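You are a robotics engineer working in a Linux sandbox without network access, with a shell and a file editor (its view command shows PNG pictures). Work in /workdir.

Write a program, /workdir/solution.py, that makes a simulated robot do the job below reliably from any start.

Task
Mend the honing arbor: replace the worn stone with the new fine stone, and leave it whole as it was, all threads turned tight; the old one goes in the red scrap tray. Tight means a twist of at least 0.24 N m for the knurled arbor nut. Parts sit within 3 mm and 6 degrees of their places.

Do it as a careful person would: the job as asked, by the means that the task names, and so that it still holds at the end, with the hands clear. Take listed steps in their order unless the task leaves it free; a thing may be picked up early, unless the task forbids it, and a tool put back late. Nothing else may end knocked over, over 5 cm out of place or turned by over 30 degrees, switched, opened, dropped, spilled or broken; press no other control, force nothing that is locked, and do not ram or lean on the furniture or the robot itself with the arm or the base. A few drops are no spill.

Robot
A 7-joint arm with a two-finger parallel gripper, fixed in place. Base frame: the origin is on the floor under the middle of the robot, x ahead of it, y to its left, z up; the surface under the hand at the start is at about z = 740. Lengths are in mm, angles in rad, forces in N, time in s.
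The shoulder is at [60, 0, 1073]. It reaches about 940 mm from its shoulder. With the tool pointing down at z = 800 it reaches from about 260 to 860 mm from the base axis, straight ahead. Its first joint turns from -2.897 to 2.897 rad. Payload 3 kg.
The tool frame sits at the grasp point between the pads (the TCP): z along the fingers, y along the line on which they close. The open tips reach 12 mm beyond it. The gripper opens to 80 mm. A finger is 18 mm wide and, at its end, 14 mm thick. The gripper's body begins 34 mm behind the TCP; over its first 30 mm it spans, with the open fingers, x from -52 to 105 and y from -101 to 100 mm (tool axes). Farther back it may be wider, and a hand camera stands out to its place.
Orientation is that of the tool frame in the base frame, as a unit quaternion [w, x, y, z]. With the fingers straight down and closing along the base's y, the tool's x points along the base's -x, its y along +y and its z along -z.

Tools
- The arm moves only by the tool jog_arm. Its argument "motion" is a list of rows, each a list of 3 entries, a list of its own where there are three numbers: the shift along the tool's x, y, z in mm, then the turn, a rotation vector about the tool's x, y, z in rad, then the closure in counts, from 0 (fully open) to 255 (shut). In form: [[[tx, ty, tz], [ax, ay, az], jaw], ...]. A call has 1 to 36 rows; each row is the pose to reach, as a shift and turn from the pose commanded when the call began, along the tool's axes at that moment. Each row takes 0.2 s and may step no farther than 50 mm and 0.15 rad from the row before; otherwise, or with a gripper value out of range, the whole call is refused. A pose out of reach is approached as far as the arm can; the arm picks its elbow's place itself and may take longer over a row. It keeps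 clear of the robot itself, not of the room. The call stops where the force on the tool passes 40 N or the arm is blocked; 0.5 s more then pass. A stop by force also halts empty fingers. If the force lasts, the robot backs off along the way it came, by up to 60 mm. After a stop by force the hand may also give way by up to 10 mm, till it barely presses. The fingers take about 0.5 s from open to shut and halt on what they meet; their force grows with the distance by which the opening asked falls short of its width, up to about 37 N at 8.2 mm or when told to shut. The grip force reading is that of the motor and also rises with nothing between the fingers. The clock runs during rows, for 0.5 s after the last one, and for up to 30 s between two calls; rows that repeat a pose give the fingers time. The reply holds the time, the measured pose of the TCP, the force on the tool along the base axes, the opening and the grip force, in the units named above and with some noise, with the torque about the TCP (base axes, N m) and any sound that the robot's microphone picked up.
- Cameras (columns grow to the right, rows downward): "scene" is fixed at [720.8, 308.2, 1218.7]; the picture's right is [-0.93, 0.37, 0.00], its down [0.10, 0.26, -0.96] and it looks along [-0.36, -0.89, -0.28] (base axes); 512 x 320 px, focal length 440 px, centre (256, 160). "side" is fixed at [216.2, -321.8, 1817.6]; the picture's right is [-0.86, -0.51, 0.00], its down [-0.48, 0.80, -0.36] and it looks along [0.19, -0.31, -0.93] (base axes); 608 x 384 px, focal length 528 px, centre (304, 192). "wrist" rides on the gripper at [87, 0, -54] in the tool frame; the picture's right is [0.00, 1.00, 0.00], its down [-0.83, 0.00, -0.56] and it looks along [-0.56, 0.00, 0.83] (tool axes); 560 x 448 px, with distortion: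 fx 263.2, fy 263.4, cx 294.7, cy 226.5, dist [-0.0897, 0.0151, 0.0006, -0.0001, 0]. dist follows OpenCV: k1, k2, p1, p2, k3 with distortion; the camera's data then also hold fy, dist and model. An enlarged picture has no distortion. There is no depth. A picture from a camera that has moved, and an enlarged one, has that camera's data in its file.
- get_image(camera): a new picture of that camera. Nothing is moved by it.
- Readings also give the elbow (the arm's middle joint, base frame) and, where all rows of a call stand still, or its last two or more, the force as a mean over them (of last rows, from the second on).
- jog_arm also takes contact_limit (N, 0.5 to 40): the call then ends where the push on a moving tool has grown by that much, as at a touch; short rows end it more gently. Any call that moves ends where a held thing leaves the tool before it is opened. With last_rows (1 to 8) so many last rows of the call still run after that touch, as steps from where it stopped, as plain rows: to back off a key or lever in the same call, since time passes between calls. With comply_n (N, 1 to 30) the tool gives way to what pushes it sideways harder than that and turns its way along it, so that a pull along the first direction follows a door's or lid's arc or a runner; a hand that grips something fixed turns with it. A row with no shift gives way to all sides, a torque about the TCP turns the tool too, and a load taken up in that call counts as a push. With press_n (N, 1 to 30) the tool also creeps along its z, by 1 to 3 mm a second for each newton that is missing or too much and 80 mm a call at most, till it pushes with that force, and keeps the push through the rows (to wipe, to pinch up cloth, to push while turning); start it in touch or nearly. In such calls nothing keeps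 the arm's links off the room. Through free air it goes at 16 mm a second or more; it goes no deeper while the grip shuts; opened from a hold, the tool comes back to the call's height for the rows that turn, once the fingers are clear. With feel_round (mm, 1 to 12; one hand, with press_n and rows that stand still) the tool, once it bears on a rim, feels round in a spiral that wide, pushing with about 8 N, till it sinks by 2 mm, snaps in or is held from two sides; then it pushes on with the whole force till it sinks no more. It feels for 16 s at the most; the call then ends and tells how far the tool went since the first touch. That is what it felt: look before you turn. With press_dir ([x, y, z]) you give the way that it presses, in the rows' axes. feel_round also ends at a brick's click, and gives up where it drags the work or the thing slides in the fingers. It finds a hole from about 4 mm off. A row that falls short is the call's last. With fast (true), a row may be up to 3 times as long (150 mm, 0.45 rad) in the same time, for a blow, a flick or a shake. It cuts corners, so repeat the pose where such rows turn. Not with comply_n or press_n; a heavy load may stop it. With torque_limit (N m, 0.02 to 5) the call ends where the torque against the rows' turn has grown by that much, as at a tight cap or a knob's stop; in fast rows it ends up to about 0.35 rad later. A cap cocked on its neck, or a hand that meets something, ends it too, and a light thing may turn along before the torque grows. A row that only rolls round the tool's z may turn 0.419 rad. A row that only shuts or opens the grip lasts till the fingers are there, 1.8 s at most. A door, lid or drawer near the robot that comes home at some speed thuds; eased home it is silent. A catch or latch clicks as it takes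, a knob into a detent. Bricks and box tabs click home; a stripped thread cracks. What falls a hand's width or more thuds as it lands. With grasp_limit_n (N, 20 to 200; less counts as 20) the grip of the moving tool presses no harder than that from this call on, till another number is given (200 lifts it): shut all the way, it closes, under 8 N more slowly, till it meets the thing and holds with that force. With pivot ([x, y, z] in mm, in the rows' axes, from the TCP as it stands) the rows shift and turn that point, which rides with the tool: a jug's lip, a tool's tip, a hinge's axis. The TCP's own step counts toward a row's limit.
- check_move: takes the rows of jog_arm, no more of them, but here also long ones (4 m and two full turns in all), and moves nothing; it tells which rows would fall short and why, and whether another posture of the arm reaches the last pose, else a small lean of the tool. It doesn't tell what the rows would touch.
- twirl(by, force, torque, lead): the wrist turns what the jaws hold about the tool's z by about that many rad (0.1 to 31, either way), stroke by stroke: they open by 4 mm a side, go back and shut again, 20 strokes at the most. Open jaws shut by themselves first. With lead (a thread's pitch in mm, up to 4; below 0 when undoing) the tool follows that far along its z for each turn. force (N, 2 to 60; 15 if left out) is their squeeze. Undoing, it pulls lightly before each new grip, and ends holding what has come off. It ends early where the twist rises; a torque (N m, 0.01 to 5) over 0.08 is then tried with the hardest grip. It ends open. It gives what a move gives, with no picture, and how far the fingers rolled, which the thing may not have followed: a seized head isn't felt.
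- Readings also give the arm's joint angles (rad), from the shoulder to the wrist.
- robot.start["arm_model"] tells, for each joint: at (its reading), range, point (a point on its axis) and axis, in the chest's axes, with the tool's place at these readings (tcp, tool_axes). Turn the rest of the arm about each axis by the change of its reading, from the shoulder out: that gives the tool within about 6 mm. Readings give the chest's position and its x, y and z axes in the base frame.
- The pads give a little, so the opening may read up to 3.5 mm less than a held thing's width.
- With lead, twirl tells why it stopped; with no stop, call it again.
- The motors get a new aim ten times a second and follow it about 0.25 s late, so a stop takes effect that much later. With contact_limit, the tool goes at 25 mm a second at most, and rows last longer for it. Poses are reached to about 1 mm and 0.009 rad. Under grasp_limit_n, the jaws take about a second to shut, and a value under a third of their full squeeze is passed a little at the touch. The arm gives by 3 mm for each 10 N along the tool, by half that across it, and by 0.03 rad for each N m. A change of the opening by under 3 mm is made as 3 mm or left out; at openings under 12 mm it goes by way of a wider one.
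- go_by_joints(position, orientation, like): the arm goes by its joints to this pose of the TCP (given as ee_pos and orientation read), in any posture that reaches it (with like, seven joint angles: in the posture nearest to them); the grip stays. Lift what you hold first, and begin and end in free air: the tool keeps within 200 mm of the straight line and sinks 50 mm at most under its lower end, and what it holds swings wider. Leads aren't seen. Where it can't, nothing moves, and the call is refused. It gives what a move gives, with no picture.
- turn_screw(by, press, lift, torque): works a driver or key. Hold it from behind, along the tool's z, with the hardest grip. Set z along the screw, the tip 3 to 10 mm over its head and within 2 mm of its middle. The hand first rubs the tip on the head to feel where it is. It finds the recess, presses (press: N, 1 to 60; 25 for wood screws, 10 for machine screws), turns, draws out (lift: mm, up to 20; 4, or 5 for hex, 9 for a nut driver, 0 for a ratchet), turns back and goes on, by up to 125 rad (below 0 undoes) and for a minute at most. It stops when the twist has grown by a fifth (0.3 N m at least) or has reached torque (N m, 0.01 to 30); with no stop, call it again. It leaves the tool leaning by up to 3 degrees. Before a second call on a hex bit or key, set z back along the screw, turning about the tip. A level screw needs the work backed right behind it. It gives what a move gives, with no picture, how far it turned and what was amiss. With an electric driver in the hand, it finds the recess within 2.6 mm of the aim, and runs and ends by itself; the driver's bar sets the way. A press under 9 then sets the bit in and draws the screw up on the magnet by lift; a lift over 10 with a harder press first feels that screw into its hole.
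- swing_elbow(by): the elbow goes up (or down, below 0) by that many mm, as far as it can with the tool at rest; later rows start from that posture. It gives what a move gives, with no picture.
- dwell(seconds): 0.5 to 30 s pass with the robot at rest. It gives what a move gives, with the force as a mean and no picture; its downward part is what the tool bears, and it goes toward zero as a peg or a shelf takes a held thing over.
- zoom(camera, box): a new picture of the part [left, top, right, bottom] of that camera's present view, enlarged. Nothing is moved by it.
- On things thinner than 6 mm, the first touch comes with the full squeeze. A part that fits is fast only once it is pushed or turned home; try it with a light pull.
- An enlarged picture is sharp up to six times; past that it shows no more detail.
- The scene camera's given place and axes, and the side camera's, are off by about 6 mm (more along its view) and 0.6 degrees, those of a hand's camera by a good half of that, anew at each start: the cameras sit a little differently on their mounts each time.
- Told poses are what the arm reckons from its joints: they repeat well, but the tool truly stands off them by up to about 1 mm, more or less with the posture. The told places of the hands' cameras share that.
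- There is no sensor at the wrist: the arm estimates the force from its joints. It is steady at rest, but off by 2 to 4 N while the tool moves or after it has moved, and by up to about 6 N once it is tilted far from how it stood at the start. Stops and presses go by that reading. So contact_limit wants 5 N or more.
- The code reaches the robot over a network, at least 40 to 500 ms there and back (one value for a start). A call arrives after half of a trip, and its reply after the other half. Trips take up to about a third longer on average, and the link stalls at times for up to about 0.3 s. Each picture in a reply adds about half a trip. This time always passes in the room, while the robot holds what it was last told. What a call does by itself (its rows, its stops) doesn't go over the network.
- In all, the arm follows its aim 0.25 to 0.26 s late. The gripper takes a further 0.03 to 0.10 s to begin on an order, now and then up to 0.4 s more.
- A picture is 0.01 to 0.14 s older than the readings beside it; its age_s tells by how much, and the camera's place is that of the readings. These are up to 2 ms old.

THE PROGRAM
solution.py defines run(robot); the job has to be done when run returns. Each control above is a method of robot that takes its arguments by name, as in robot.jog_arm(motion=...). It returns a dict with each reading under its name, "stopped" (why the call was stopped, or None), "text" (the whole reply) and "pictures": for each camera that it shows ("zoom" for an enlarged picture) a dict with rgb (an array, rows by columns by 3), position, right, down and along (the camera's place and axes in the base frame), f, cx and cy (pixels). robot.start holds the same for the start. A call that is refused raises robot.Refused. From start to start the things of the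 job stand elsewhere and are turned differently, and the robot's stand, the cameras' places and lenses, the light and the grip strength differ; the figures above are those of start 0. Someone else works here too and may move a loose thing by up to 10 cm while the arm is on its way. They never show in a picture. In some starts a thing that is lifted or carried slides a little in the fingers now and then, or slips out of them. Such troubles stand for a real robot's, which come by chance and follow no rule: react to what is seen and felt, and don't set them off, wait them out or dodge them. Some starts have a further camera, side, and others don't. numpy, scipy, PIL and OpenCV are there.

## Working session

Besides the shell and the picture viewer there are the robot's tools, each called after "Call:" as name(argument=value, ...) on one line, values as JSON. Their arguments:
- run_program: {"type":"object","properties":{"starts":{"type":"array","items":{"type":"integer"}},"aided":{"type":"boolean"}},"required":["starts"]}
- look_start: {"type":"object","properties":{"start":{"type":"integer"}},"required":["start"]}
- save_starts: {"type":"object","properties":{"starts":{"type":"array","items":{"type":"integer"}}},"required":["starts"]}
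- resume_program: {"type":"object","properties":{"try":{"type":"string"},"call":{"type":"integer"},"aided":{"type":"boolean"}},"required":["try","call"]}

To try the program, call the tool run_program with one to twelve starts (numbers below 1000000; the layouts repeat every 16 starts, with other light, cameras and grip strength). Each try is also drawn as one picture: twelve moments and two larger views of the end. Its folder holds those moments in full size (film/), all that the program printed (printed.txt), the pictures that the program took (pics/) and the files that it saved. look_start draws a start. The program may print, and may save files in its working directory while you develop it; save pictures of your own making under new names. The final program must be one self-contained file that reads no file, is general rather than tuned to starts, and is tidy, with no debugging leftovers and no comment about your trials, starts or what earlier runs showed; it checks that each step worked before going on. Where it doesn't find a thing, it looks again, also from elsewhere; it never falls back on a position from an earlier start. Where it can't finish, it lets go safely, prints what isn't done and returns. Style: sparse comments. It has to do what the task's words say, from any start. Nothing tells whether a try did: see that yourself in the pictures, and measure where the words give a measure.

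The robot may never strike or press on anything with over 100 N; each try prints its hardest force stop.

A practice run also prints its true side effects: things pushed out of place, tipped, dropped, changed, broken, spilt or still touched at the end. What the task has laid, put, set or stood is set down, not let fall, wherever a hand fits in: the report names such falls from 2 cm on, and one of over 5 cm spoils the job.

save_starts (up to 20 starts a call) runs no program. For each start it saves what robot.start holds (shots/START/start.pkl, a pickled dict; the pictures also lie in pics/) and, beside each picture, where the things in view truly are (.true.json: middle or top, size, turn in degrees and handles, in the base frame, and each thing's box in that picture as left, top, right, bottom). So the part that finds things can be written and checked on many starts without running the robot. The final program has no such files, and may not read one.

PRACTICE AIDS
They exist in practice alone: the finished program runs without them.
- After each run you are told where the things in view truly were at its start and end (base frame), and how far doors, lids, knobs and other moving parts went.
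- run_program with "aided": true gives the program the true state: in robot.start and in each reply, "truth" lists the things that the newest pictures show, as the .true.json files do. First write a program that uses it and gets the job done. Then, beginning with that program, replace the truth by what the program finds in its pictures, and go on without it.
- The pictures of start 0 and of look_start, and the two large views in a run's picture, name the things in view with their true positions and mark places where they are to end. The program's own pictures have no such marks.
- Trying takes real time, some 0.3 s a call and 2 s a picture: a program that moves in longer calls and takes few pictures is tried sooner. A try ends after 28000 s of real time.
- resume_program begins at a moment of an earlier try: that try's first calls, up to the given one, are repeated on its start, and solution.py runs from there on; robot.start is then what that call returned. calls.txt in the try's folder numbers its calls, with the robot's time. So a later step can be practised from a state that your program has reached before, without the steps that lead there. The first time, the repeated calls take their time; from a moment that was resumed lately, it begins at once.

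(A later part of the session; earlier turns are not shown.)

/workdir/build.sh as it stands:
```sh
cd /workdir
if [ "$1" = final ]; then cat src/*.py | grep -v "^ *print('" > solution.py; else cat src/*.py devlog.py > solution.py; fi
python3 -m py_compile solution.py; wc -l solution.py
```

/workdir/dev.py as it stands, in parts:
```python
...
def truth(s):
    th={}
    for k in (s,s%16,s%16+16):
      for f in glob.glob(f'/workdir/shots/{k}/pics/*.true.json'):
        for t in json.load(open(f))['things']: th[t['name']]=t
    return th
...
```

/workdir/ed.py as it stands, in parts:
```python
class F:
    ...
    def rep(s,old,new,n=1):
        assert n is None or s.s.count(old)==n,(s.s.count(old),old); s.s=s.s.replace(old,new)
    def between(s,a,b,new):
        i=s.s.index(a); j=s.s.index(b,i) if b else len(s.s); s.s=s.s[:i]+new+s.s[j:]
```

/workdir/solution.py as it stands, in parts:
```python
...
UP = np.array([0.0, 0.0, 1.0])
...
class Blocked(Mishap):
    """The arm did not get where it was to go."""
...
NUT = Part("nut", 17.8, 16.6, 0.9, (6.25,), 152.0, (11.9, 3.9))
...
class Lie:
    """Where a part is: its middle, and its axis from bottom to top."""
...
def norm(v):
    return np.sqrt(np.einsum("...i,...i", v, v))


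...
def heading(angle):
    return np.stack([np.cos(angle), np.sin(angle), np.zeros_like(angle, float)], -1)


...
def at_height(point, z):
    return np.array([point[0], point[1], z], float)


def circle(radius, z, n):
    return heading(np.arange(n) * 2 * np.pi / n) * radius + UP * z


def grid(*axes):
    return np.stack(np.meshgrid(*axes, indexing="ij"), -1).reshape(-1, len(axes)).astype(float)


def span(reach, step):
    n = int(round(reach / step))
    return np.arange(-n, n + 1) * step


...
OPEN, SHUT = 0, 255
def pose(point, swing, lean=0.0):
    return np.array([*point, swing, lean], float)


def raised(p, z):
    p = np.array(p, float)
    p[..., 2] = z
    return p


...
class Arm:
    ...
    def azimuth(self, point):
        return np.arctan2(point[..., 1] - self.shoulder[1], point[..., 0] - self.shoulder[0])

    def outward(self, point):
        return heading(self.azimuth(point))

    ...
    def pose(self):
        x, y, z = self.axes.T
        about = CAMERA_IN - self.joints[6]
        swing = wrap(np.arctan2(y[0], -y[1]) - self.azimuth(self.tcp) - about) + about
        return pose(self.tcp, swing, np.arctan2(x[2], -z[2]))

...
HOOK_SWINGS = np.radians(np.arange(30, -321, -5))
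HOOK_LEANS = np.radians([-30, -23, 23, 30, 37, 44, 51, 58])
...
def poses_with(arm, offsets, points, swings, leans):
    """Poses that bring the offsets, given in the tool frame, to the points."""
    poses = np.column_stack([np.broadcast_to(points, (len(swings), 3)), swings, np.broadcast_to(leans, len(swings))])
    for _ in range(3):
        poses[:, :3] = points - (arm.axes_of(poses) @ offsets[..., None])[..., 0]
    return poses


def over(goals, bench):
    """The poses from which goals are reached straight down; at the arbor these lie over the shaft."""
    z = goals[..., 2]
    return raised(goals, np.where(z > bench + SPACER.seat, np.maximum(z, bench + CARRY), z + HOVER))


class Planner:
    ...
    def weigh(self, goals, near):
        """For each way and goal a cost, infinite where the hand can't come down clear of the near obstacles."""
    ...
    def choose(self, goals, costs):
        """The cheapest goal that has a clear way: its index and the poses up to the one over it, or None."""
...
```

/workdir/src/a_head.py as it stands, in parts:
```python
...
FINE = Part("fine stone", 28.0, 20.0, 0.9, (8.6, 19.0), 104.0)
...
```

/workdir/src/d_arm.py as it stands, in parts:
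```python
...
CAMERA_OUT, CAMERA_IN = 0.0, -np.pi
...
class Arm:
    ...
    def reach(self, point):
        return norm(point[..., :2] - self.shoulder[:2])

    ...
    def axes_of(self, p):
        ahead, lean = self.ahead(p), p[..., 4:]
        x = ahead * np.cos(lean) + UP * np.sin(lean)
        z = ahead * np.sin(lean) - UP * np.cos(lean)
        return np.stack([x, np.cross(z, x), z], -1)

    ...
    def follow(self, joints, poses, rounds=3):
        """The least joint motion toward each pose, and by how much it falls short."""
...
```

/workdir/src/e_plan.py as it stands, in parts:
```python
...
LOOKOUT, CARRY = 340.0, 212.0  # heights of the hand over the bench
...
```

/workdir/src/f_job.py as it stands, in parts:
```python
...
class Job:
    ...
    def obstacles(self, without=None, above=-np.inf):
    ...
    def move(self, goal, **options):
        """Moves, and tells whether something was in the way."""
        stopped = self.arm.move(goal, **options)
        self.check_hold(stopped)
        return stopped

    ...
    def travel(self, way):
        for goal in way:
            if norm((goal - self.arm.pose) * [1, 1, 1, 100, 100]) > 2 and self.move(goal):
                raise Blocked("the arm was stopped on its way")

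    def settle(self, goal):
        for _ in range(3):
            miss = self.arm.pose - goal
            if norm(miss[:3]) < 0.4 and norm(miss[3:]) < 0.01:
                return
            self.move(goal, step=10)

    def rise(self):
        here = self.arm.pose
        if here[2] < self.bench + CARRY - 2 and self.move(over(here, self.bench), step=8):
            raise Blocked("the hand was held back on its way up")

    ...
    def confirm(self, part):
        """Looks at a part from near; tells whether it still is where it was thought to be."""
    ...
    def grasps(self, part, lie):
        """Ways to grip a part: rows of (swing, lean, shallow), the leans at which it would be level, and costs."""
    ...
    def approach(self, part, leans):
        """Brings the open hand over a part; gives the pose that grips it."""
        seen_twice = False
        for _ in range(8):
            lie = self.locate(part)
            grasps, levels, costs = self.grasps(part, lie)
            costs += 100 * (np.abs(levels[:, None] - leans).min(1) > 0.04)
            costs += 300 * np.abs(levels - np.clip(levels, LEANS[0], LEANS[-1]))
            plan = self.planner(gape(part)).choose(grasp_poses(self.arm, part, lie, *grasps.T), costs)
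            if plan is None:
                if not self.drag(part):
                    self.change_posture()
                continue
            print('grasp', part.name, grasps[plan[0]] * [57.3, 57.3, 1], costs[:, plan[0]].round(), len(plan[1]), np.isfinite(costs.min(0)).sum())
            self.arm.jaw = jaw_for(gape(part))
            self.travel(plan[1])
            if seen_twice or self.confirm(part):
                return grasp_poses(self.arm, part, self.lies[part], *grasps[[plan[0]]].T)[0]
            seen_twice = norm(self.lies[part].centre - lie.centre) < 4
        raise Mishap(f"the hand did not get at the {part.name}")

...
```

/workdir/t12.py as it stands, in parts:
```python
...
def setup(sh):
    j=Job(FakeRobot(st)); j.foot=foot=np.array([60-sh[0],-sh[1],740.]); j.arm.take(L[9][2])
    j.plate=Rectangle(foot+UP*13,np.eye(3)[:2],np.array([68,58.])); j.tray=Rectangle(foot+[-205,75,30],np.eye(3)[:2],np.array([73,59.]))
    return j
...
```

```bash
cd /workdir && sed -n 300,380p src/f_job.py; cat x.py; cat t34.py; cat ed.py
```

```text
        guesses = [Lie(was.centre, turn(arm.axes[:, 1] * tilt) @ was.axis) for tilt in tilts]
        lie, found = match(view, part, guesses, 12 * arm.axes.T[::2], [4, 4, 4, 0.1, 0.1])
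        if found > SEEN:
            self.note_hold(part, lie)
        print('hold', part.name, (lie.centre - arm.tcp) @ arm.axes, 'moved', (lie.centre - was.centre) @ arm.axes, np.degrees(self.hold.lean - arm.pose[4]).round(1), round(found, 2))

    # ---- handling

    def grasps(self, part, lie):
        """Ways to grip a part: rows of (swing, lean, shallow), the leans at which it would be level, and costs."""
        swings = SWINGS
        if not lie.flat:
            toward = lie.bearing - self.arm.azimuth(lie.centre)
            swings = SWINGS[1:] + toward % np.radians(15)
            swings = swings[np.abs(np.sin(swings - toward) * np.sin(lie.tilt)) < 0.3]
        leans = UPRIGHT if part == NUT and self.on_shaft(lie) else LEANS
        grasps = grid(swings, leans, [0] if self.on_shaft(lie) else [0, 1])
        poses = grasp_poses(self.arm, part, lie, *grasps.T)
        levels = self.level_leans(lie, poses)
        near = self.obstacles(part, above=lie.centre[2] - depth(part, lie.tilt))
        askew = np.abs(self.arm.axes_of(poses)[:, :, 1] @ lie.axis)
        costs = self.planner(gape(part)).weigh(poses, near) + 8 * np.abs(levels) + 20 * grasps[:, 2] + 150 * askew
        return grasps, levels, costs

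    def drag(self, part):
        """Draws a ring to a freer place, with a fingertip in its bore; tells whether there was a way."""
        arm, start = self.arm, self.lies[part].centre
        top = start + UP * part.height / 2
        swings, leans, sides = grid(HOOK_SWINGS, HOOK_LEANS, [-47, 47]).T
        corners = np.column_stack([-9 * np.sign(leans), sides, np.full(len(sides), 12)])
        planner, near = self.planner(80), self.obstacles(part, above=start[2] - part.height / 2)

        def hooks(point):
            return poses_with(arm, corners, point - 4 * UP, swings, leans)

        def in_the_way(shift):
            path = start + np.outer(np.linspace(0, 1, 8), shift)
            low = near[near[:, 2] < top[2] + 12]
            gaps = (norm(path[:, None, :2] - low[:, :2]) - low[:, 3]).min(1) - part.radius
            return gaps.min() < min(gaps[0] - 1, 2)

        first = planner.weigh(hooks(top), near)
        usable = np.argsort(first.min(0))[:60]
        if np.isinf(first.min()) or part.marks[0] < 8:
            return False
        swings, leans, corners, first = swings[usable], leans[usable], corners[usable], first[:, usable]
        options = []
        for shift in np.vstack([circle(length, 0, 16) for length in (25, 50, 85)]):
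            if not in_the_way(shift):
                costs = np.max([first] + [planner.weigh(hooks(top + k * shift), near) for k in (0.5, 1)], 0)
                if np.isfinite(costs.min()):
                    after = self.grasps(part, Lie(start + shift, UP))[2].min()
                    options.append((min(after, 100 + arm.outward(start) @ shift) + costs.min(), shift, costs))
        _, shift, costs = min(options, key=lambda option: option[0], default=(0, 0, first + np.inf))
        plan = planner.choose(hooks(top), costs)
        if plan is None:
            return False
        index, way = plan
        print('drag', shift, np.degrees([swings[index], leans[index]]), corners[index], costs.min())
        arm.jaw = OPEN
        self.travel(way)
        if not self.confirm(part):
            return True
        top = at_height(self.lies[part].centre, top[2])
        hook, end = hooks(top)[index], hooks(top + shift)[index]
        self.move(over(hook, self.bench))
        if self.move(raised(hook, hook[2] + 10), step=5, contact_limit=8):
            raise Blocked(f"the hand met something over the {part.name}")
        self.settle(raised(hook, hook[2] + 10))
        self.move(raised(hook, hook[2] - 1), step=1, contact_limit=5)
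        print('hooked', arm.tcp - hook[:3], arm.force)
        self.move(raised(end, arm.tcp[2] + 0.5), step=4, contact_limit=12)
        print('dragged', arm.tcp - end[:3], arm.force)
        self.lies[part] = Lie(self.lies[part].centre + (arm.tcp - hook[:3]) * [1, 1, 0], UP)
        self.rise()
        self.confirm(part)
        return True

    def approach(self, part, leans):
        """Brings the open hand over a part; gives the pose that grips it."""
        seen_twice = False
def run(robot):
    import builtins
    np.set_printoptions(precision=1, suppress=True, linewidth=200)
    globals()['print'] = lambda *a: None
    job = Job(robot); arm = job.arm
    job.measure_arbor(); job.survey(); job.locate(FINE)
    def true():
        return np.array([[*t['centre'], t['tilt']] for t in robot.get_image(camera='wrist')['truth'] if t['name'] == 'fine stone'])
    job.go_to(pose(job.lies[FINE].centre + UP * 210 - 30 * arm.outward(job.lies[FINE].centre), 0, 0.5))
    for lean, side, o, way, force in ((37, 47, 180, 180, 15), (37, -47, 135, 90, 15), (51, 47, 225, 225, 20), (23, -47, 135, 135, 10), (10, 47, 225, 225, 15), (37, 47, 180, 225, 25)):
        job.confirm(FINE); c = job.lies[FINE].centre; before = true()
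        az = arm.azimuth(c); corner = np.array([[-9., side, 12]])
        touch = c + UP * 10 + 21 * heading(az + np.radians(o)); shift = 35 * heading(az + np.radians(way))
        a, b = (poses_with(arm, corner, p, np.zeros(1), np.radians([lean]))[0] for p in (touch, touch + shift))
        arm.move(raised(a, a[2] + 50)); arm.move(raised(a, a[2] + 8), step=5, contact_limit=8); job.settle(raised(a, a[2] + 8))
        arm.move(raised(a, a[2] - 4), step=1, contact_limit=5); t = arm.tcp - a[:3]
        arm.press(force)
        st = arm.move(raised(b, arm.tcp[2]), step=2.5, press_n=force, press_dir=(-UP @ arm.axes).tolist()); e = arm.tcp - b[:3]; F = arm.force
        arm.move(raised(arm.pose, a[2] + 50), step=8)
        builtins.print(lean, side, o, way, force, 'touch', t, 'end', e, F, st, 'wanted', shift, 'got', true() - before)
from t26 import *
def code(a):
    sh,x,y=a; j=setup(sh); arm=j.arm
    lie=Lie(j.foot+[x,y,10],UP); ob=j.obstacles(); P=Planner(arm,740,ob,76)
    if arm.reach(lie.centre)>905: return ' '*22
    p,qs=postures(j); best=(-99,0,0,0,0)
    s,l,h,o=grid(HOOK_SWINGS[::2],np.radians([-23,-10,0,10,23,37,51,58]),[-47,47],np.radians([90,135,180,225,270])).T
    G=poses_with(arm,np.column_stack([-9*np.sign(l),h,12+0*h]),lie.centre+UP*10+21*heading(arm.azimuth(lie.centre)+o),s,l)
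    for e,(q,_) in enumerate(qs[::2]):
        arm.joints=q; arm.tcp=p[:3]; arm.axes=arm.axes_of(p)
        for w in P.ways(over(G,740))[::2]:
            post,worst=P.trace(w,90); J,short=arm.follow(post[-1],G,10); ok=(worst<4)&(short<.5)
            if ok.any():
                c=arm.clearance(J[ok],80,ob[norm(ob[:,:2]-j.foot[:2])<110],740); k=c.argmax()
                best=max(best,(c[k],*np.degrees([s[ok][k],l[ok][k],o[ok][k]]),e))
    return '%3d(%4.0f,%3.0f,%3.0f,%d)  '%best
if __name__=='__main__':
    ys=range(165,115,-15)
    with Pool() as p:
      for sh,xs in [((-107,-707),range(15,110,25)),((-57,-757),range(-25,75,25))]:
        R=np.array(p.map(code,[(sh,x,y) for y in ys for x in xs])).reshape(len(ys),-1)
        for k,y in enumerate(ys): print('%4d'%y,' |'.join(R[k]))
class F:
    def __init__(s,p): s.p='/workdir/'+p; s.s=open(s.p).read()
    def __enter__(s): return s
    def __exit__(s,t,*a):
        if t is None: open(s.p,'w').write(s.s)
    def rep(s,old,new,n=1):
        assert n is None or s.s.count(old)==n,(s.s.count(old),old); s.s=s.s.replace(old,new)
    def between(s,a,b,new):
        i=s.s.index(a); j=s.s.index(b,i) if b else len(s.s); s.s=s.s[:i]+new+s.s[j:]
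```

```bash
cd /workdir && ls runs | tail -5; cat runs/045*/printed.txt; cat runs/046*/printed.txt; cat t26.py; cat dev.py | head -60; cat resume_head.py
```

```text
044_start61
044_start62
044_start63
045_start5
046_start5
37 47 180 180 6 touch [ 0.3 -0.2 -0.2] end [  0.3   0.2 -19.8] [ 2.   2.1 -0.7] None wanted [-13.8 -32.2   0. ] got [[3. 2. 0. 0.]]
37 -47 180 270 6 touch [-0.  -0.1 -0.2] end [-0.4  0.8 -0.3] [0.5 1.5 6. ] None wanted [ 32.1 -13.9   0. ] got [[ 31. -14.   0.   0.]]
51 47 225 0 10 touch [ 0.1 -0.  -0. ] end [ 0.7  1.1 -1.3] [1.9 1.6 8.1] None wanted [15.4 31.4  0. ] got [[12. 25.  0.  0.]]
23 -47 135 90 4 touch [0.  0.4 0.1] end [-0.3 -0.2 -9.8] [ 2.1  0.2 -1. ] None wanted [-31.4  15.4   0. ] got [[-4.  1.  0.  0.]]
10 47 225 225 6 touch [-0.1 -0.   0.1] end [-0.4  0.4 -5.8] [ 0.4  0.8 -0.8] None wanted [ 11.5 -33.1   0. ] got [[ 3. -6.  0.  0.]]
37 47 180 0 15 touch [ 0.1  0.  -0.2] end [-0.4 -1.  -1. ] [-2.6 -5.2 14.9] None wanted [15.5 31.4  0. ] got [[14. 29.  0.  0.]]
37 47 180 180 15 touch [ 0.  -0.2 -0.2] end [  1.1   0.9 -19.5] [3.9 2.3 3.9] None wanted [-13.8 -32.2   0. ] got [[-4. -4.  0.  0.]]
37 -47 135 90 15 touch [-0.4 -0.3 -0.3] end [ 2.7  0.3 -0.7] [ 8.  -1.9 15.6] None wanted [-32.2  13.7   0. ] got [[-32.  15.   0.   0.]]
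51 47 225 225 20 touch [-21.6  15.1 135.1] end [ 5.9 -2.  47.4] [1.7 1.1 0.2] None wanted [ 14.7 -31.7   0. ] got [[0. 0. 0. 0.]]
23 -47 135 135 10 touch [-0.3 -0.2 -0.1] end [  2.7  -0.1 -10.4] [6.  1.8 6.3] None wanted [-31.8 -14.7   0. ] got [[ -1. -12.   0.   0.]]
10 47 225 225 15 touch [-1.3 -0.5  5.7] end [ 0.3  3.7 -0.6] [ 2.1  5.2 14.6] None wanted [ 14.6 -31.8   0. ] got [[ 16. -31.   0.   0.]]
37 47 180 225 25 touch [-0.5  0.3 -0.2] end [-7.2  9.8 -3.3] [ 1.1  1.1 -0.9] stopped in row 11: the force on the tool passed its limit at 40 N (the readings are from after the stop); the commanded pose is now the measured one wanted [ 13.4 -32.3   0. ] got [[ 8. -8.  0.  0.]]
from t12 import *
def postures(j):
    arm=j.arm; p=pose(j.foot-100*arm.outward(j.foot)+UP*340,0,0.4)
    out=[]
    for a in (-1.4,-0.7,0,0.7,1.4):
        q=np.array([[arm.azimuth(j.foot)-0.75*a,0.3,a,1.8,-0.3*a,0.6,-3.14]])
        q,s=arm.follow(q,p[None],20); out.append((q[0],s[0]))
    return p,out
def code(a):
    sh,x,y=a; j=setup(sh); arm=j.arm
    lie=Lie(j.foot+[x,y,10],UP); ob=j.obstacles(); P=Planner(arm,740,ob,76)
    if arm.reach(lie.centre)>895: return ' '*20
    p,qs=postures(j); res=[]
    s,l,h=grid(HOOK_SWINGS[::2],HOOK_LEANS,[-47,47]).T
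    G=poses_with(arm,np.column_stack([-9*np.sign(l),h,12+0*h]),lie.centre+UP*6,s,l)
    for q,_ in qs:
        arm.joints=q; arm.tcp=p[:3]; arm.axes=arm.axes_of(p); b=-99
        for w in P.ways(over(G,740))[::2]:
            post,worst=P.trace(w,60); J,short=arm.follow(post[-1],G,10); ok=(worst<3)&(short<.5)
            if ok.any(): b=max(b,arm.clearance(J[ok],80,ob[norm(ob[:,:2]-j.foot[:2])<110],740).max())
        res.append(b)
    return ''.join('%4d'%b for b in res)
if __name__=='__main__':
    print(*postures(setup((-107,-707)))[1],sep='\n')
    ys=range(165,100,-15)
    with Pool() as p:
      for sh,xs in [((-107,-707),range(-10,130,25)),((-57,-757),range(-25,105,25))]:
        R=np.array(p.map(code,[(sh,x,y) for y in ys for x in xs])).reshape(len(ys),-1)
        for k,y in enumerate(ys): print('%4d'%y,' |'.join(R[k]))
import glob,pickle,json,sys
exec(''.join(open(f).read() for f in sorted(glob.glob('/workdir/src/*.py'))))
def qR(q): return Rotation.from_quat([q[1],q[2],q[3],q[0]]).as_matrix()
def ld(f): return pickle.load(open(f,'rb'))
def truth(s):
    th={}
    for k in (s,s%16,s%16+16):
      for f in glob.glob(f'/workdir/shots/{k}/pics/*.true.json'):
        for t in json.load(open(f))['things']: th[t['name']]=t
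    return th
def canvas(v,sc=2): return cv2.resize(v.rgb[:,:,::-1].astype(np.uint8),None,fx=sc,fy=sc,interpolation=cv2.INTER_CUBIC)
def dots(im,v,P,col=(0,255,0),sc=2,r=1):
    for u in v.project(np.asarray(P,float).reshape(-1,3)): cv2.circle(im,tuple(int(round(k)) for k in ((u+.5)*sc-.5)*16),16*r,col,-1,cv2.LINE_AA,4)
def tile(ims,n,out='/workdir/v/a.png',sc=1):
    ims=[cv2.resize(i,None,fx=sc,fy=sc,interpolation=cv2.INTER_AREA) for i in ims]
    H=max(i.shape[0] for i in ims);W=max(i.shape[1] for i in ims);R=(len(ims)+n-1)//n
    M=np.zeros((R*H,n*W,3),np.uint8)
    for k,i in enumerate(ims): M[k//n*H:k//n*H+i.shape[0],k%n*W:k%n*W+i.shape[1]]=i
    cv2.imwrite(out,M)
np.set_printoptions(precision=2,suppress=True,linewidth=170)
def ldlog(run,s='*'):
    L=ld(glob.glob(f'/workdir/runs/{run:03d}_start{s}/log.pkl')[0])
    hand=None
    for n,kw,o in L:
        if 'ee_pos' in o: hand=(np.array(o['ee_pos']),qR(o['orientation']),o['grip_width'])
        o['hand']=hand
    return L
def lview(L,i,m=np.zeros(6),cam=None,tone=1.0):
    o=L[i][2]; cam=cam or list(o['pictures'])[0]; p=o['pictures'][cam]
    w=cam=='wrist' or L[i][1].get('camera')=='wrist'
    return View(dict(p,rgb=cv2.imdecode(p['rgb'],1)),m if w else np.zeros(6),o['hand'] if w else None,tone)
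def startof(run): return int(glob.glob(f'/workdir/runs/{run:03d}_*')[0].split('start')[1])
class FakeRobot:
    def __init__(s,start): s.start=start

S8=[1,2,3,4,5,7,9,10,12,14,15,16]
CARDS={1:(819,734,-37),2:(782,754,-34),3:(788,760,-58),4:(795,788,-32),5:(273,1008,0),7:(1119,-149,-99),9:(828,772,-52),10:(531,-852,-140),12:(1026,-158,-104),14:(897,677,-37),15:(1065,-111,-100),0:(588,-827,-127)}
class Run:
    def __init__(s,run,st):
        s.L=ldlog(run,st); s.S=ld(f'/workdir/runs/{run:03d}_start{st}/state.pkl'); s.foot=s.S['foot']
    def view(s,i):
        o=s.L[i][2]; p=list(o['pictures'].values())[0]; ax=np.column_stack([p[k] for k in ('right','down','along')])
        return View(dict(p,rgb=cv2.imdecode(p['rgb'],1),position=o['hand'][0]+ax@s.S['lens']),s.S['mount'],o['hand'],s.S['tone'])
    def track(s,name,a=0,b=None,all=False):
        last=None
        for i,(n,kw,o) in list(enumerate(s.L))[a:b]:
            t=[t for t in o.get('truth') or [] if t['name']==name]
            cur=(t[-1]['centre'],t[-1].get('tilt')) if t else None
            if all or (t and (last is None or norm(np.array(cur[0])-last[0])>3)):
                print(i,n,o.get('time'),o['hand'][0],o['hand'][2],cur,(o.get('stopped') or '')[:60]); last=cur or last
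def outline(im,v,part,lie,col=(0,255,0),sc=1):
    P,_,_=loose_shape(part).edges(v,lie.centre,lie.axes); dots(im,v,lie.centre+P@lie.axes.T,col,sc)
def jobof(r):
    first=dict(r.L[0][2]); first['pictures']={c:dict(p,rgb=cv2.imdecode(p['rgb'],1)) for c,p in first['pictures'].items()}
    job=Job(FakeRobot(first)); job.foot=r.foot; job.arm.mount=r.S['mount']; job.arm.wood_tone=r.S['tone']
    for k in ('plate','tray','card'):
        if k in r.S: setattr(job,k,Rectangle(**r.S[k]))
    return job
PARTS={'knurled arbor nut':NUT,'clamping sleeve':SLEEVE,'wheel flange':FLANGE,'worn stone':WORN,'fine stone':FINE}


def revive(robot, folder, jaw):
    import pickle
    L = pickle.load(open(f'/workdir/runs/{folder}/log.pkl', 'rb')); S = pickle.load(open(f'/workdir/runs/{folder}/state.pkl', 'rb'))
    first = dict(L[0][2]); first['pictures'] = {c: dict(p, rgb=cv2.imdecode(p['rgb'], 1)) for c, p in first['pictures'].items()}
    class R:
        start = first; Refused = robot.Refused; last = robot.start
        def __getattr__(self, n):
            def call(**kw):
                o = R.last = getattr(robot, n)(**kw)
                o2 = {k: v for k, v in o.items() if k != 'pictures'}
                o2['pictures'] = {c: dict(p, rgb=cv2.imencode('.png', p['rgb'])[1]) for c, p in o.get('pictures', {}).items()}
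                LOG.append((n, kw, o2))
                st = o.get('stopped')
                if st and 'as much as' not in st: print('STOP', st[:90])
                return o
            return call
    import builtins
    LOG.append(L[0]); notes = open('notes.txt', 'w'); pickle.dump(S, open('state.pkl', 'wb'))
    def say(*a):
        builtins.print(f'[{len(LOG) - 1}|0]', *a, file=notes, flush=True)
    globals()['print'] = say
    job = Job(R()); arm = job.arm
    arm.take(robot.start); arm.aim = (arm.tcp, arm.axes); arm.jaw = jaw
    arm.mount, arm.wood_tone, job.foot = S['mount'], S['tone'], S['foot']
    for k in ('plate', 'tray', 'card'): setattr(job, k, Rectangle(**S[k]))
    job.cells = cells_round(job.foot); job.bare = np.zeros(job.cells.shape[:2], bool)
    np.set_printoptions(precision=2, suppress=True, linewidth=200)
    return job


LOG = []
TRUE = {'nut': 'knurled arbor nut', 'sleeve': 'clamping sleeve', 'flange': 'wheel flange', 'worn stone': 'worn stone', 'fine stone': 'fine stone'}
def true(job, part):
    return [(t['centre'], t['tilt']) for t in job.robot.last.get('truth') or [] if t['name'] == TRUE[part.name] and t['centre'][2] != 805]
def run(robot):
    import pickle, traceback
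    try: trial(robot)
    except Exception: print('CRASH', traceback.format_exc())
    finally: pickle.dump(LOG, open('log.pkl', 'wb'))
```

```bash
cd /workdir && cp -r src src_v2 && sh build.sh final && cp solution.py final_v2.py && cat t12.py && cat > e_top.py <<'EOF'
from ed import F
with F('src/f_job.py') as f:
    f.between('    def drag(self, part):', '    def approach(', '''    def plan_drag(self, part, on_top):
        """How a fingertip, in a ring's bore or on top of its near side, can draw it to a freer place:
        the poses at the start and end, and the way there. Else None."""
        arm, start = self.arm, self.lies[part].centre
        planner, near = self.planner(80), self.obstacles(part, above=start[2] - part.height / 2)
        swings, leans, sides, bearings = grid(HOOK_SWINGS, HOOK_LEANS, [-47, 47], span(0.8 * on_top, 0.8)).T
        corners = np.column_stack([-9 * np.sign(leans), sides, np.full(len(sides), 12)])
        spots = -0.75 * on_top * part.radius * heading(arm.azimuth(start) + bearings)

        def hooks(shift):
            return poses_with(arm, corners, start + shift + spots + UP * (part.height / 2 - 4), swings, leans)

        def in_the_way(shift):
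            path = start + np.outer(np.linspace(0, 1, 8), shift)
            low = near[near[:, 2] < start[2] + part.height / 2 + 12]
            gaps = (norm(path[:, None, :2] - low[:, :2]) - low[:, 3]).min(1) - part.radius
            return gaps.min() < min(gaps[0] - 1, 2)

        first = planner.weigh(hooks(0), near)
        if np.isinf(first.min()) or part.marks[0] < 8:
            return None
        usable = np.concatenate([np.argsort(np.where(bearings == bearing, first.min(0), np.inf))[:60]
                                 for bearing in np.unique(bearings)])
        swings, leans, corners, spots = (values[usable] for values in (swings, leans, corners, spots))
        options = []
        for shift in np.vstack([circle(length, 0, 16) for length in (25, 50, 85)]):
            if not in_the_way(shift):
                costs = np.max([first[:, usable]] + [planner.weigh(hooks(k * shift), near) for k in (0.5, 1)], 0)
                topples = norm(spots + 0.6 * part.height * shift / norm(shift)) > part.radius
                costs[:, topples] = np.inf
                if np.isfinite(costs.min()):
                    after = self.grasps(part, Lie(start + shift, UP))[2].min()
                    options.append((min(after, 100 + arm.outward(start) @ shift) + costs.min(), shift, costs))
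        if not options:
            return None
        _, shift, costs = min(options, key=lambda option: option[0])
        plan = planner.choose(hooks(0), costs)
        print('drag', on_top, shift, plan and (np.degrees([swings[plan[0]], leans[plan[0]]]), spots[plan[0]]), costs.min())
        return plan and (hooks(0)[plan[0]], hooks(shift)[plan[0]], plan[1])

    def drag(self, part, on_top):
        """Draws a ring to a freer place; tells whether there was a way."""
        arm, start, plan = self.arm, self.lies[part].centre, self.plan_drag(part, on_top)
        if plan is None:
            return False
        arm.jaw = OPEN
        self.travel(plan[2])
        if not self.confirm(part):
            return True
        hook, end = plan[:2] + pose(at_height(self.lies[part].centre - start, 0), 0)
        self.move(over(hook, self.bench))
        if self.move(raised(hook, hook[2] + 10), step=5, contact_limit=8):
            raise Blocked(f"the hand met something over the {part.name}")
        self.settle(raised(hook, hook[2] + 10))
        self.move(raised(hook, hook[2] - 1), step=1, contact_limit=5)
        if on_top:
            self.move(raised(hook, arm.tcp[2] - 3), step=1)
        print('hooked', arm.tcp - hook[:3], arm.force)
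        self.move(raised(end, arm.tcp[2] + 0.5), step=4, contact_limit=18 if on_top else 12)
        print('dragged', arm.tcp - end[:3], arm.force)
        self.lies[part] = Lie(self.lies[part].centre + at_height(arm.tcp - hook[:3], 0), UP)
        self.rise()
        self.confirm(part)
        return True

''')
    f.rep('''                if not self.drag(part):
''','''                if not (self.drag(part, on_top=False) or self.drag(part, on_top=True)):
''')
EOF
python3 e_top.py
```

```text
1583 solution.py
from dev import *
import time
from multiprocessing import Pool
L=ldlog(8,5); st=dict(L[0][2]); st['pictures']={k:dict(p,rgb=cv2.imdecode(p['rgb'],1)) for k,p in st['pictures'].items()}
def setup(sh):
    j=Job(FakeRobot(st)); j.foot=foot=np.array([60-sh[0],-sh[1],740.]); j.arm.take(L[9][2])
    j.plate=Rectangle(foot+UP*13,np.eye(3)[:2],np.array([68,58.])); j.tray=Rectangle(foot+[-205,75,30],np.eye(3)[:2],np.array([73,59.]))
    return j
def code(a):
    sh,x,y=a; j=setup(sh); arm=j.arm
    if abs(x)<98 and abs(y)<88 and norm(np.maximum(np.abs([x,y])-np.array([70,60.]),0))<28: return '#'
    if abs(x+205)<103 and abs(y-75)<88: return '='
    lie=Lie(j.foot+[x,y,10],UP); ob=j.obstacles(); P=Planner(arm,740,ob,76)
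    s,l,h=grid(SWINGS,LEANS,[0,1]).T
    c=P.weigh(grasp_poses(arm,FINE,lie,s,l,h),ob).min(0)
    if np.isfinite(c[h==0]).any(): return '.'
    if np.isfinite(c).any(): return 's'
    s,l,h=grid(SWINGS,LEANS[np.abs(LEANS)>0.39],[-47,47]).T
    c=P.weigh(poses_with(arm,np.column_stack([-9*np.sign(l),h,12+0*h]),lie.centre+UP*6,s,l),ob).min(0)
    return 'h' if np.isfinite(c).any() else 'X' if arm.reach(lie.centre)<900 else ' '
if __name__=='__main__':
    xs=range(-100,260,25); ys=range(215,-110,-25)
    with Pool() as p:
        R=[np.array(p.map(code,[(sh,x,y) for y in ys for x in xs])).reshape(len(ys),-1) for sh in [(-107,-707),(93,-708),(-57,-757)]]
    for k,y in enumerate(ys): print('%4d'%y,' | '.join(''.join(r[k]) for r in R))
    for s in (0,2,9,13,14,15):
        th=truth(s); a=np.array(th['worn stone']['centre']); Rm=turn(UP*np.radians(th['worn stone']['yaw']))
        print(s,code((((np.array([60,0,0])-a)@Rm)[:2],*((th['fine stone']['centre']-a)@Rm)[:2])))
```

```bash
cd /workdir && cat > t35.py <<'EOF'
from t12 import *
import dev, builtins
class Sim(Job):
    def move(s, goal, **o):
        arm=s.arm; a=s.p
        for p in np.linspace(a,goal,int(norm((goal-a)*[1,1,1,150,200])/15)+2)[1:]:
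            q,_=arm.follow(arm.joints[None],p[None],4); arm.joints=q[0]
        s.put(goal)
    def put(s,g): s.p=np.array(g); s.arm.tcp=s.p[:3]; s.arm.axes=s.arm.axes_of(s.p)
    def confirm(s,part): return True
    def change_posture(s):
        arm=s.arm; g=pose(s.foot-100*arm.outward(s.foot)+UP*LOOKOUT,0,0.4); e=next(s.elbows); s.log+='p'
        q,_=arm.follow(np.array([[arm.azimuth(g)-0.75*e,0.3,e,1.8,-0.3*e,1-g[4],CAMERA_IN]]),g[None],20); arm.joints=q[0]; s.put(g)
    def drag(s,part,on_top):
        a=s.lies[part].centre; r=Job.drag(s,part,on_top)
        if r: d=s.lies[part].centre-a; s.log+='%s(%d,%d)'%('hT'[on_top],d[0],d[1])
        return r
def code(a):
    sh,x,y=a; j=setup(sh); j.__class__=Sim; arm=j.arm; j.log=''
    dev.print=lambda *a:None
    j.lies={FINE:Lie(j.foot+[x,y,10],UP)}
    if arm.reach(j.lies[FINE].centre)>905: return ' '*34
    j.change_posture(); j.log=''; t=time.time(); j.elbows=cycle([0,1.4,-1.4])
    try: j.approach(FINE,np.radians([0,4,9,16,23])); r='ok'
    except Mishap: r='XX'
    return ('%s %s %ds'%(r,j.log,time.time()-t)).ljust(34)
if __name__=='__main__':
    ys=range(165,115,-15)
    with Pool() as p:
      for sh,xs in [((-107,-707),range(15,110,25)),((-57,-757),range(-25,75,25))]:
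        R=np.array(p.map(code,[(sh,x,y) for y in ys for x in xs],1)).reshape(len(ys),-1)
        for k,y in enumerate(ys): print('%4d'%y,' |'.join(R[k]),flush=True)
EOF
OMP_NUM_THREADS=1 OPENBLAS_NUM_THREADS=1 timeout 570 python3 t35.py
```

```text
 165 ok T(-51,-2) 31s                   |ok pppT(-51,-2) 49s                |ok ppT(76,-36) 48s                 |ok ppT(76,-36) 48s                
 150 ok T(-50,-2) 38s                   |ok ppT(77,-37) 46s                 |ok ppT(76,-36) 49s                 |ok T(-17,-18)T(61,-64) 98s        
 135 ok h(-51,-2) 27s                   |ok pph(77,-37) 79s                 |ok pph(58,-64) 69s                 |ok T(56,-58) 31s                  
 120 ok h(-51,-2) 20s                   |ok T(81,-36) 25s                   |ok T(76,-36) 30s                   |ok h(56,-57) 21s                  
```

```bash
cd /workdir && cat devlog.py && cat > x.py <<'EOF'


_take_off = Job.take_off
def take_off(job, part):
    arm = job.arm
    if part == NUT and not getattr(job, 'shoved', 0):
        job.shoved = 1
        target = job.foot + UP * 10 + 152 * arm.outward(job.foot)
        job.grasps = lambda part, lie: (0, 0, np.array([-1000 + 5 * norm(lie.centre - target)]))
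        for _ in range(5):
            print('PROBE off', job.lies[FINE].centre - target, arm.reach(target))
            if norm(job.lies[FINE].centre - target) < 11: break
            if not job.drag(FINE, True): job.change_posture()
        del job.grasps
        print('PROBE end', job.lies[FINE].centre - target)
    _take_off(job, part)
Job.take_off = take_off
EOF
cat src/*.py x.py devlog.py > solution.py; python3 -m py_compile solution.py; python3 - <<'EOF'
from dev import *
for s in range(16):
    th=truth(s)
    try:
        a=np.array(th['worn stone']['centre'])[:2]; f=np.array(th['fine stone']['centre'])[:2]; o=a-[60,0]; R=norm(o); o=o/R
        print(s, round(R), round((f-a)@o), round((f-a)@[-o[1],o[0]]))
    except KeyError: print(s,'?')
EOF
```

```text
_run = run
def run(robot):
    import pickle, os, time, builtins
    log = []
    notes = open('notes.txt', 'w')
    def keep(name, kw, o):
        o2 = {k: v for k, v in o.items() if k != 'pictures'}
        o2['pictures'] = {c: dict(p, rgb=cv2.imencode('.png', p['rgb'])[1]) for c, p in o.get('pictures', {}).items()}
        log.append((name, kw, o2))
        st = o.get('stopped')
        if st and 'as much as' not in st: print('STOP', st[:150])
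        snd = [l for l in o.get('text', '').splitlines() if l.startswith(('sound', 'heard'))]
        if snd: print('SOUND', snd)
    class Proxy:
        start = robot.start
        Refused = robot.Refused
        def __getattr__(self, name):
            def call(**kw):
                o = getattr(robot, name)(**kw)
                keep(name, kw, o)
                return o
            return call
    def say(*a):
        t = [o['time'] for _, _, o in log if o.get('time') is not None][-1]
        builtins.print(f'[{len(log) - 1}|{t:.0f}]', *a, file=notes, flush=True)
        if str(a[0])[:2] in ('Tr', 'St', 'Do', 'Th'): builtins.print(f'[{len(log) - 1}]', *a)
    globals()['print'] = say
    keep('start', {}, robot.start)
    np.set_printoptions(precision=2, suppress=True, linewidth=200)
    jobs = []
    init = Job.__init__
    def spy(self, r):
        init(self, r); jobs.append(self)
    Job.__init__ = spy
    try:
        _run(Proxy())
    except Exception as e:
        import traceback
        traceback.print_exc(file=notes); notes.flush(); builtins.print('CRASH', repr(e)[:200])
    finally:
        pickle.dump(log, open('log.pkl', 'wb'))
        j = jobs[0]
        pickle.dump(dict(mount=j.arm.mount, tone=j.arm.wood_tone, foot=j.foot, lens=j.arm.lens_offset,
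                         **{k: vars(getattr(j, k)) for k in ('plate', 'tray', 'card') if getattr(j, k)}), open('state.pkl', 'wb'))
0 700 106 68
1 715 88 -125
2 714 125 -29
3 715 -99 88
4 759 -19 -145
5 714 -29 -145
6 714 -116 -89
7 697 -97 -12
8 714 -140 -93
9 715 103 -12
10 701 142 -211
11 701 -9 -124
12 648 125 -118
13 648 104 -26
14 715 167 -89
15 697 101 -38
```

Call:
run_program(starts=[2,9,15], aided=true)

```text
start 2: the program ran to its end; ended at 211 s after 77 calls; force stops 0; side effects: none; picture: runs/047_start2/film.png
truly, at the start (base frame, mm): wheel flange middle [495.0, 566.0, 805.0], turned -45.0 degrees; coarse stone middle [495.0, 566.0, 820.0], turned -45.0 degrees; brass spacer ring middle [495.0, 566.0, 837.0], turned -45.0 degrees; fine stone middle [594.0, 648.0, 750.0], turned 111.0 degrees; wheel flange middle [495.0, 566.0, 869.0], turned -45.0 degrees; clamping sleeve middle [495.0, 566.0, 883.0], turned -45.0 degrees; knurled arbor nut middle [495.0, 566.0, 900.0], turned -45.0 degrees; worn stone middle [495.0, 566.0, 854.0], turned -45.0 degrees; red scrap tray inside top [403.0, 764.0, 744.0], turned -45.0 degrees
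truly, at the end (base frame, mm): wheel flange middle [495.0, 566.0, 805.0], turned -45.0 degrees; coarse stone middle [495.0, 566.0, 820.0], turned -45.0 degrees; brass spacer ring middle [495.0, 566.0, 837.0], turned -45.0 degrees; fine stone middle [589.0, 654.0, 750.0], turned 111.0 degrees; wheel flange middle [495.0, 566.0, 869.0], turned -45.0 degrees; clamping sleeve middle [495.0, 566.0, 883.0], turned -45.0 degrees; knurled arbor nut middle [495.0, 566.0, 900.0], turned -45.0 degrees; worn stone middle [495.0, 566.0, 854.0], turned -45.0 degrees; red scrap tray inside top [403.0, 764.0, 744.0], turned -45.0 degrees; scrap tray middle [403.0, 764.0, 755.0], turned -45.0 degrees; leaflet middle [782.0, 754.0, 873.0], turned -34.0 degrees
[76] Stopped, since the fine stone was not found. Not done: take off the nut; take off the sleeve; take off the flange; lay the worn stone in the scrap tray; put on the fine stone; put on the flange; put on the sleeve; screw on the nut; tighten the nut; see that the worn stone is still in the tray.

start 9: the program ran to its end; ended at 860 s after 445 calls; force stops 0; side effects: none; picture: runs/047_start9/film.png
truly, at the start (base frame, mm): wheel flange middle [636.0, 424.0, 805.0], turned -45.0 degrees; coarse stone middle [636.0, 424.0, 820.0], turned -45.0 degrees; brass spacer ring middle [636.0, 424.0, 837.0], turned -45.0 degrees; fine stone middle [726.0, 475.0, 750.0], turned 40.0 degrees; wheel flange middle [636.0, 424.0, 869.0], turned -45.0 degrees; clamping sleeve middle [636.0, 424.0, 883.0], turned -45.0 degrees; knurled arbor nut middle [636.0, 424.0, 900.0], turned -45.0 degrees; worn stone middle [636.0, 424.0, 854.0], turned -45.0 degrees; red scrap tray inside top [544.0, 622.0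, 744.0], turned -45.0 degrees
truly, at the end (base frame, mm): wheel flange middle [636.0, 424.0, 805.0], turned -47.0 degrees; coarse stone middle [636.0, 424.0, 820.0], turned -47.0 degrees; brass spacer ring middle [636.0, 424.0, 837.0], turned -48.0 degrees; fine stone middle [636.0, 424.0, 854.0], turned 3.0 degrees; wheel flange middle [636.0, 425.0, 869.0], turned -20.0 degrees; clamping sleeve middle [636.0, 424.0, 883.0], turned -36.0 degrees; knurled arbor nut middle [636.0, 424.0, 900.0], turned 26.0 degrees; worn stone middle [547.0, 622.0, 754.0], turned -119.0 degrees; red scrap tray inside top [544.0, 622.0, 744.0], turned -45.0 degrees; scrap tray middle [544.0, 622.0, 755.0], turned -45.0 degrees
[442] The nut took a twist of 0.51 N m.
[445] Done.

start 15: the program ran to its end; ended at 1050 s after 498 calls; force stops 0; side effects: none; picture: runs/047_start15/film.png
truly, at the start (base frame, mm): wheel flange middle [750.0, -100.0, 805.0], turned -90.0 degrees; coarse stone middle [750.0, -100.0, 820.0], turned -90.0 degrees; brass spacer ring middle [750.0, -100.0, 837.0], turned -90.0 degrees; fine stone middle [846.0, -152.0, 750.0], turned -60.0 degrees; wheel flange middle [750.0, -100.0, 869.0], turned -90.0 degrees; clamping sleeve middle [750.0, -100.0, 883.0], turned -90.0 degrees; knurled arbor nut middle [750.0, -100.0, 900.0], turned -90.0 degrees; worn stone middle [750.0, -100.0, 854.0], turned -90.0 degrees; red scrap tray inside top [825.0, 105.0, 744.0], turned -90.0 degrees
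truly, at the end (base frame, mm): wheel flange middle [750.0, -100.0, 805.0], turned -93.0 degrees; coarse stone middle [750.0, -100.0, 820.0], turned -93.0 degrees; brass spacer ring middle [750.0, -100.0, 837.0], turned -94.0 degrees; fine stone middle [750.0, -100.0, 854.0], turned -44.0 degrees; wheel flange middle [750.0, -99.0, 869.0], turned -111.0 degrees; clamping sleeve middle [750.0, -100.0, 883.0], turned -127.0 degrees; knurled arbor nut middle [750.0, -100.0, 900.0], turned 80.0 degrees; worn stone middle [829.0, 106.0, 754.0], turned -149.0 degrees; red scrap tray inside top [827.0, 107.0, 744.0], turned -90.0 degrees; scrap tray middle [827.0, 107.0, 755.0], turned -90.0 degrees; leaflet middle [1065.0, -111.0, 873.0], turned -100.0 degrees
[495] The nut took a twist of 0.47 N m.
[498] Done.
```

```bash
cd /workdir && grep -v "loose?" runs/047_start2/notes.txt | cut -c1-170 | head -40; echo; grep "loose?" runs/047_start2/notes.txt | awk '$(NF-1)>0.35' | cut -c1-170| head -30; for s in 9 15; do echo; grep -E "PROBE|drag|hooked|Trying|grasp fine|STOP" runs/047_start$s/notes.txt | cut -c1-170; done
```

```text
[15|26] calibrated [-0.19  1.98  2.13  0.   -0.   -0.  ] [495.11 565.58 740.  ] [0.67 0.72 0.68 0.66]
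[22|40] felt [np.float64(0.09993059271914717), np.float64(-0.1000694072808983)]
[29|48] PROBE off [  6.81 -37.52   0.03] 865.4267894838819
[30|73] PROBE off [  6.81 -37.52   0.03] 865.4267894838819
[30|73] drag True [-17.68  17.68   0.  ] (array([-310.,   58.]), array([  2.31, -20.87,  -0.  ])) 12.109707631864016
[44|118] hooked [0.73 0.09 3.77] [ 1.7 -0.2  7.1]
[45|120] dragged [-0.76 -0.21  3.67] [ 1.5 -1.2  7.1]
[48|123] PROBE off [  0.63 -33.05  -0.11] 865.4267894838819
[48|123] drag True [ 0. 25.  0.] (array([-320.,   58.]), array([  2.5 , -20.85,  -0.  ])) 5.596637993501455
[58|158] hooked [-0.78 -0.49  4.12] [1.2 0.8 6.7]
[59|160] dragged [ -0.43 -10.23   4.02] [1.9 0.5 5.9]
[62|163] PROBE off [  0.79 -32.77  -0.13] 865.4267894838819
[62|163] drag True [ 0. 25.  0.] (array([-320.,   58.]), array([  2.5 , -20.85,  -0.  ])) 5.315021816278415
[70|195] hooked [0.88 0.2  4.04] [ 2.9 -0.8  5.9]
[71|197] dragged [-1.06 -0.74  1.44] [2.  0.5 1.2]
[76|210] Stopped, since the fine stone was not found. Not done: take off the nut; take off the sleeve; take off the flange; lay the worn stone in the scrap tray; put on t

[29|48] loose? fine stone [594.63 648.52 750.03]  0.6 True
[37|107] loose? fine stone [594.05 648.46 749.95]  0.65 True
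[48|123] loose? fine stone [588.44 652.99 749.89]  0.62 True
[51|146] loose? fine stone [588.5  653.02 749.87]  0.65 True
[62|163] loose? fine stone [588.6  653.27 749.87]  0.64 True
[65|186] loose? fine stone [588.43 653.42 749.96]  0.67 True

[29|55] PROBE off [-32.87 -39.63  -0.03] 866.8364702827771
[30|62] PROBE off [-32.87 -39.63  -0.03] 866.8364702827771
[31|69] PROBE off [-32.87 -39.63  -0.03] 866.8364702827771
[32|77] PROBE off [-32.87 -39.63  -0.03] 866.8364702827771
[33|83] PROBE off [-32.87 -39.63  -0.03] 866.8364702827771
[34|90] PROBE end [-32.87 -39.63  -0.03]
[210|420] drag False [ 60.1 -60.1   0. ] (array([ 0., 23.]), array([-0., -0., -0.])) -5.440283360057012
[219|450] hooked [-0.41  0.45  1.27] [1.  0.6 3. ]
[220|455] dragged [ 0.08 -0.35  2.17] [1.5 2.1 3. ]
[223|459] grasp fine stone [ 0. 30.  0.] [101. 102. 103.] 1 12
[243|495] grasp fine stone [-105.01   36.      0.  ] [-16. -15. -14.] 1 498
[323|654] STOP stopped in row 4: it sank and bears again, or is held from two sides; the commanded pose is now the measured one

[29|57] PROBE off [-54.43 -30.28   0.01] 849.2258700223673
[29|57] drag True [23.1   9.57  0.  ] (array([-80., -30.]), array([-17.21, -12.03,  -0.  ])) 1.8893531249350737
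[39|95] hooked [0.49 0.09 3.7 ] [-3.   0.1  4.8]
[40|97] dragged [ 0.15 -0.95  3.7 ] [-5.7 -0.2  5.1]
[43|101] PROBE off [-33.33 -20.52  -0.1 ] 849.2258700223673
[43|101] drag True [23.1   9.57  0.  ] (array([-80., -23.]), array([-17.01, -12.31,  -0.  ])) 6.132768421423217
[53|134] hooked [ 0.14 -0.18  3.84] [-3.3  1.2  8.3]
[54|136] dragged [ 1.02 -1.55  3.84] [-3.3 -1.3  6.4]
[57|140] PROBE off [-15.45 -13.55  -0.25] 849.2258700223673
[61|166] PROBE off [-15.45 -13.55  -0.25] 849.2258700223673
[61|166] drag True [ -0. -25.   0.] (array([-305.,   51.]), array([-20.73,   3.38,  -0.  ])) 18.28585654052874
[75|216] hooked [0.16 0.02 3.9 ] [-3.5 -0.9  4.7]
[76|218] dragged [-0.23  0.59  4.  ] [-3.   0.5  4.9]
[79|222] PROBE off [-15.69 -21.4   -0.21] 849.2258700223673
[79|222] drag True [ 9.57 23.1   0.  ] (array([-315.,   58.]), array([-16.98, -12.35,  -0.  ])) 1.3509840278140421
[86|255] hooked [ 0.34 -0.43  3.62] [-2.5 -0.5  5.6]
[87|258] dragged [-0.9  -1.34  3.92] [-3.9 -4.2  2.7]
[90|262] PROBE end [-12.76 -12.74  -0.32]
[263|595] drag True [-32.53 -78.53   0.  ] (array([ 5., 30.]), array([-20.73,   3.35,  -0.  ])) -3.2595987334997494
[273|644] hooked [-0.22  0.11  4.12] [-2.1 -0.6  5.3]
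[274|649] dragged [0.17 0.24 4.12] [-1.   1.6  6.3]
[277|653] grasp fine stone [ 0. 30.  0.] [95. 96. 97.] 1 18
[297|688] grasp fine stone [ 0. 36.  0.] [-16. -15. -14.] 1 488
```

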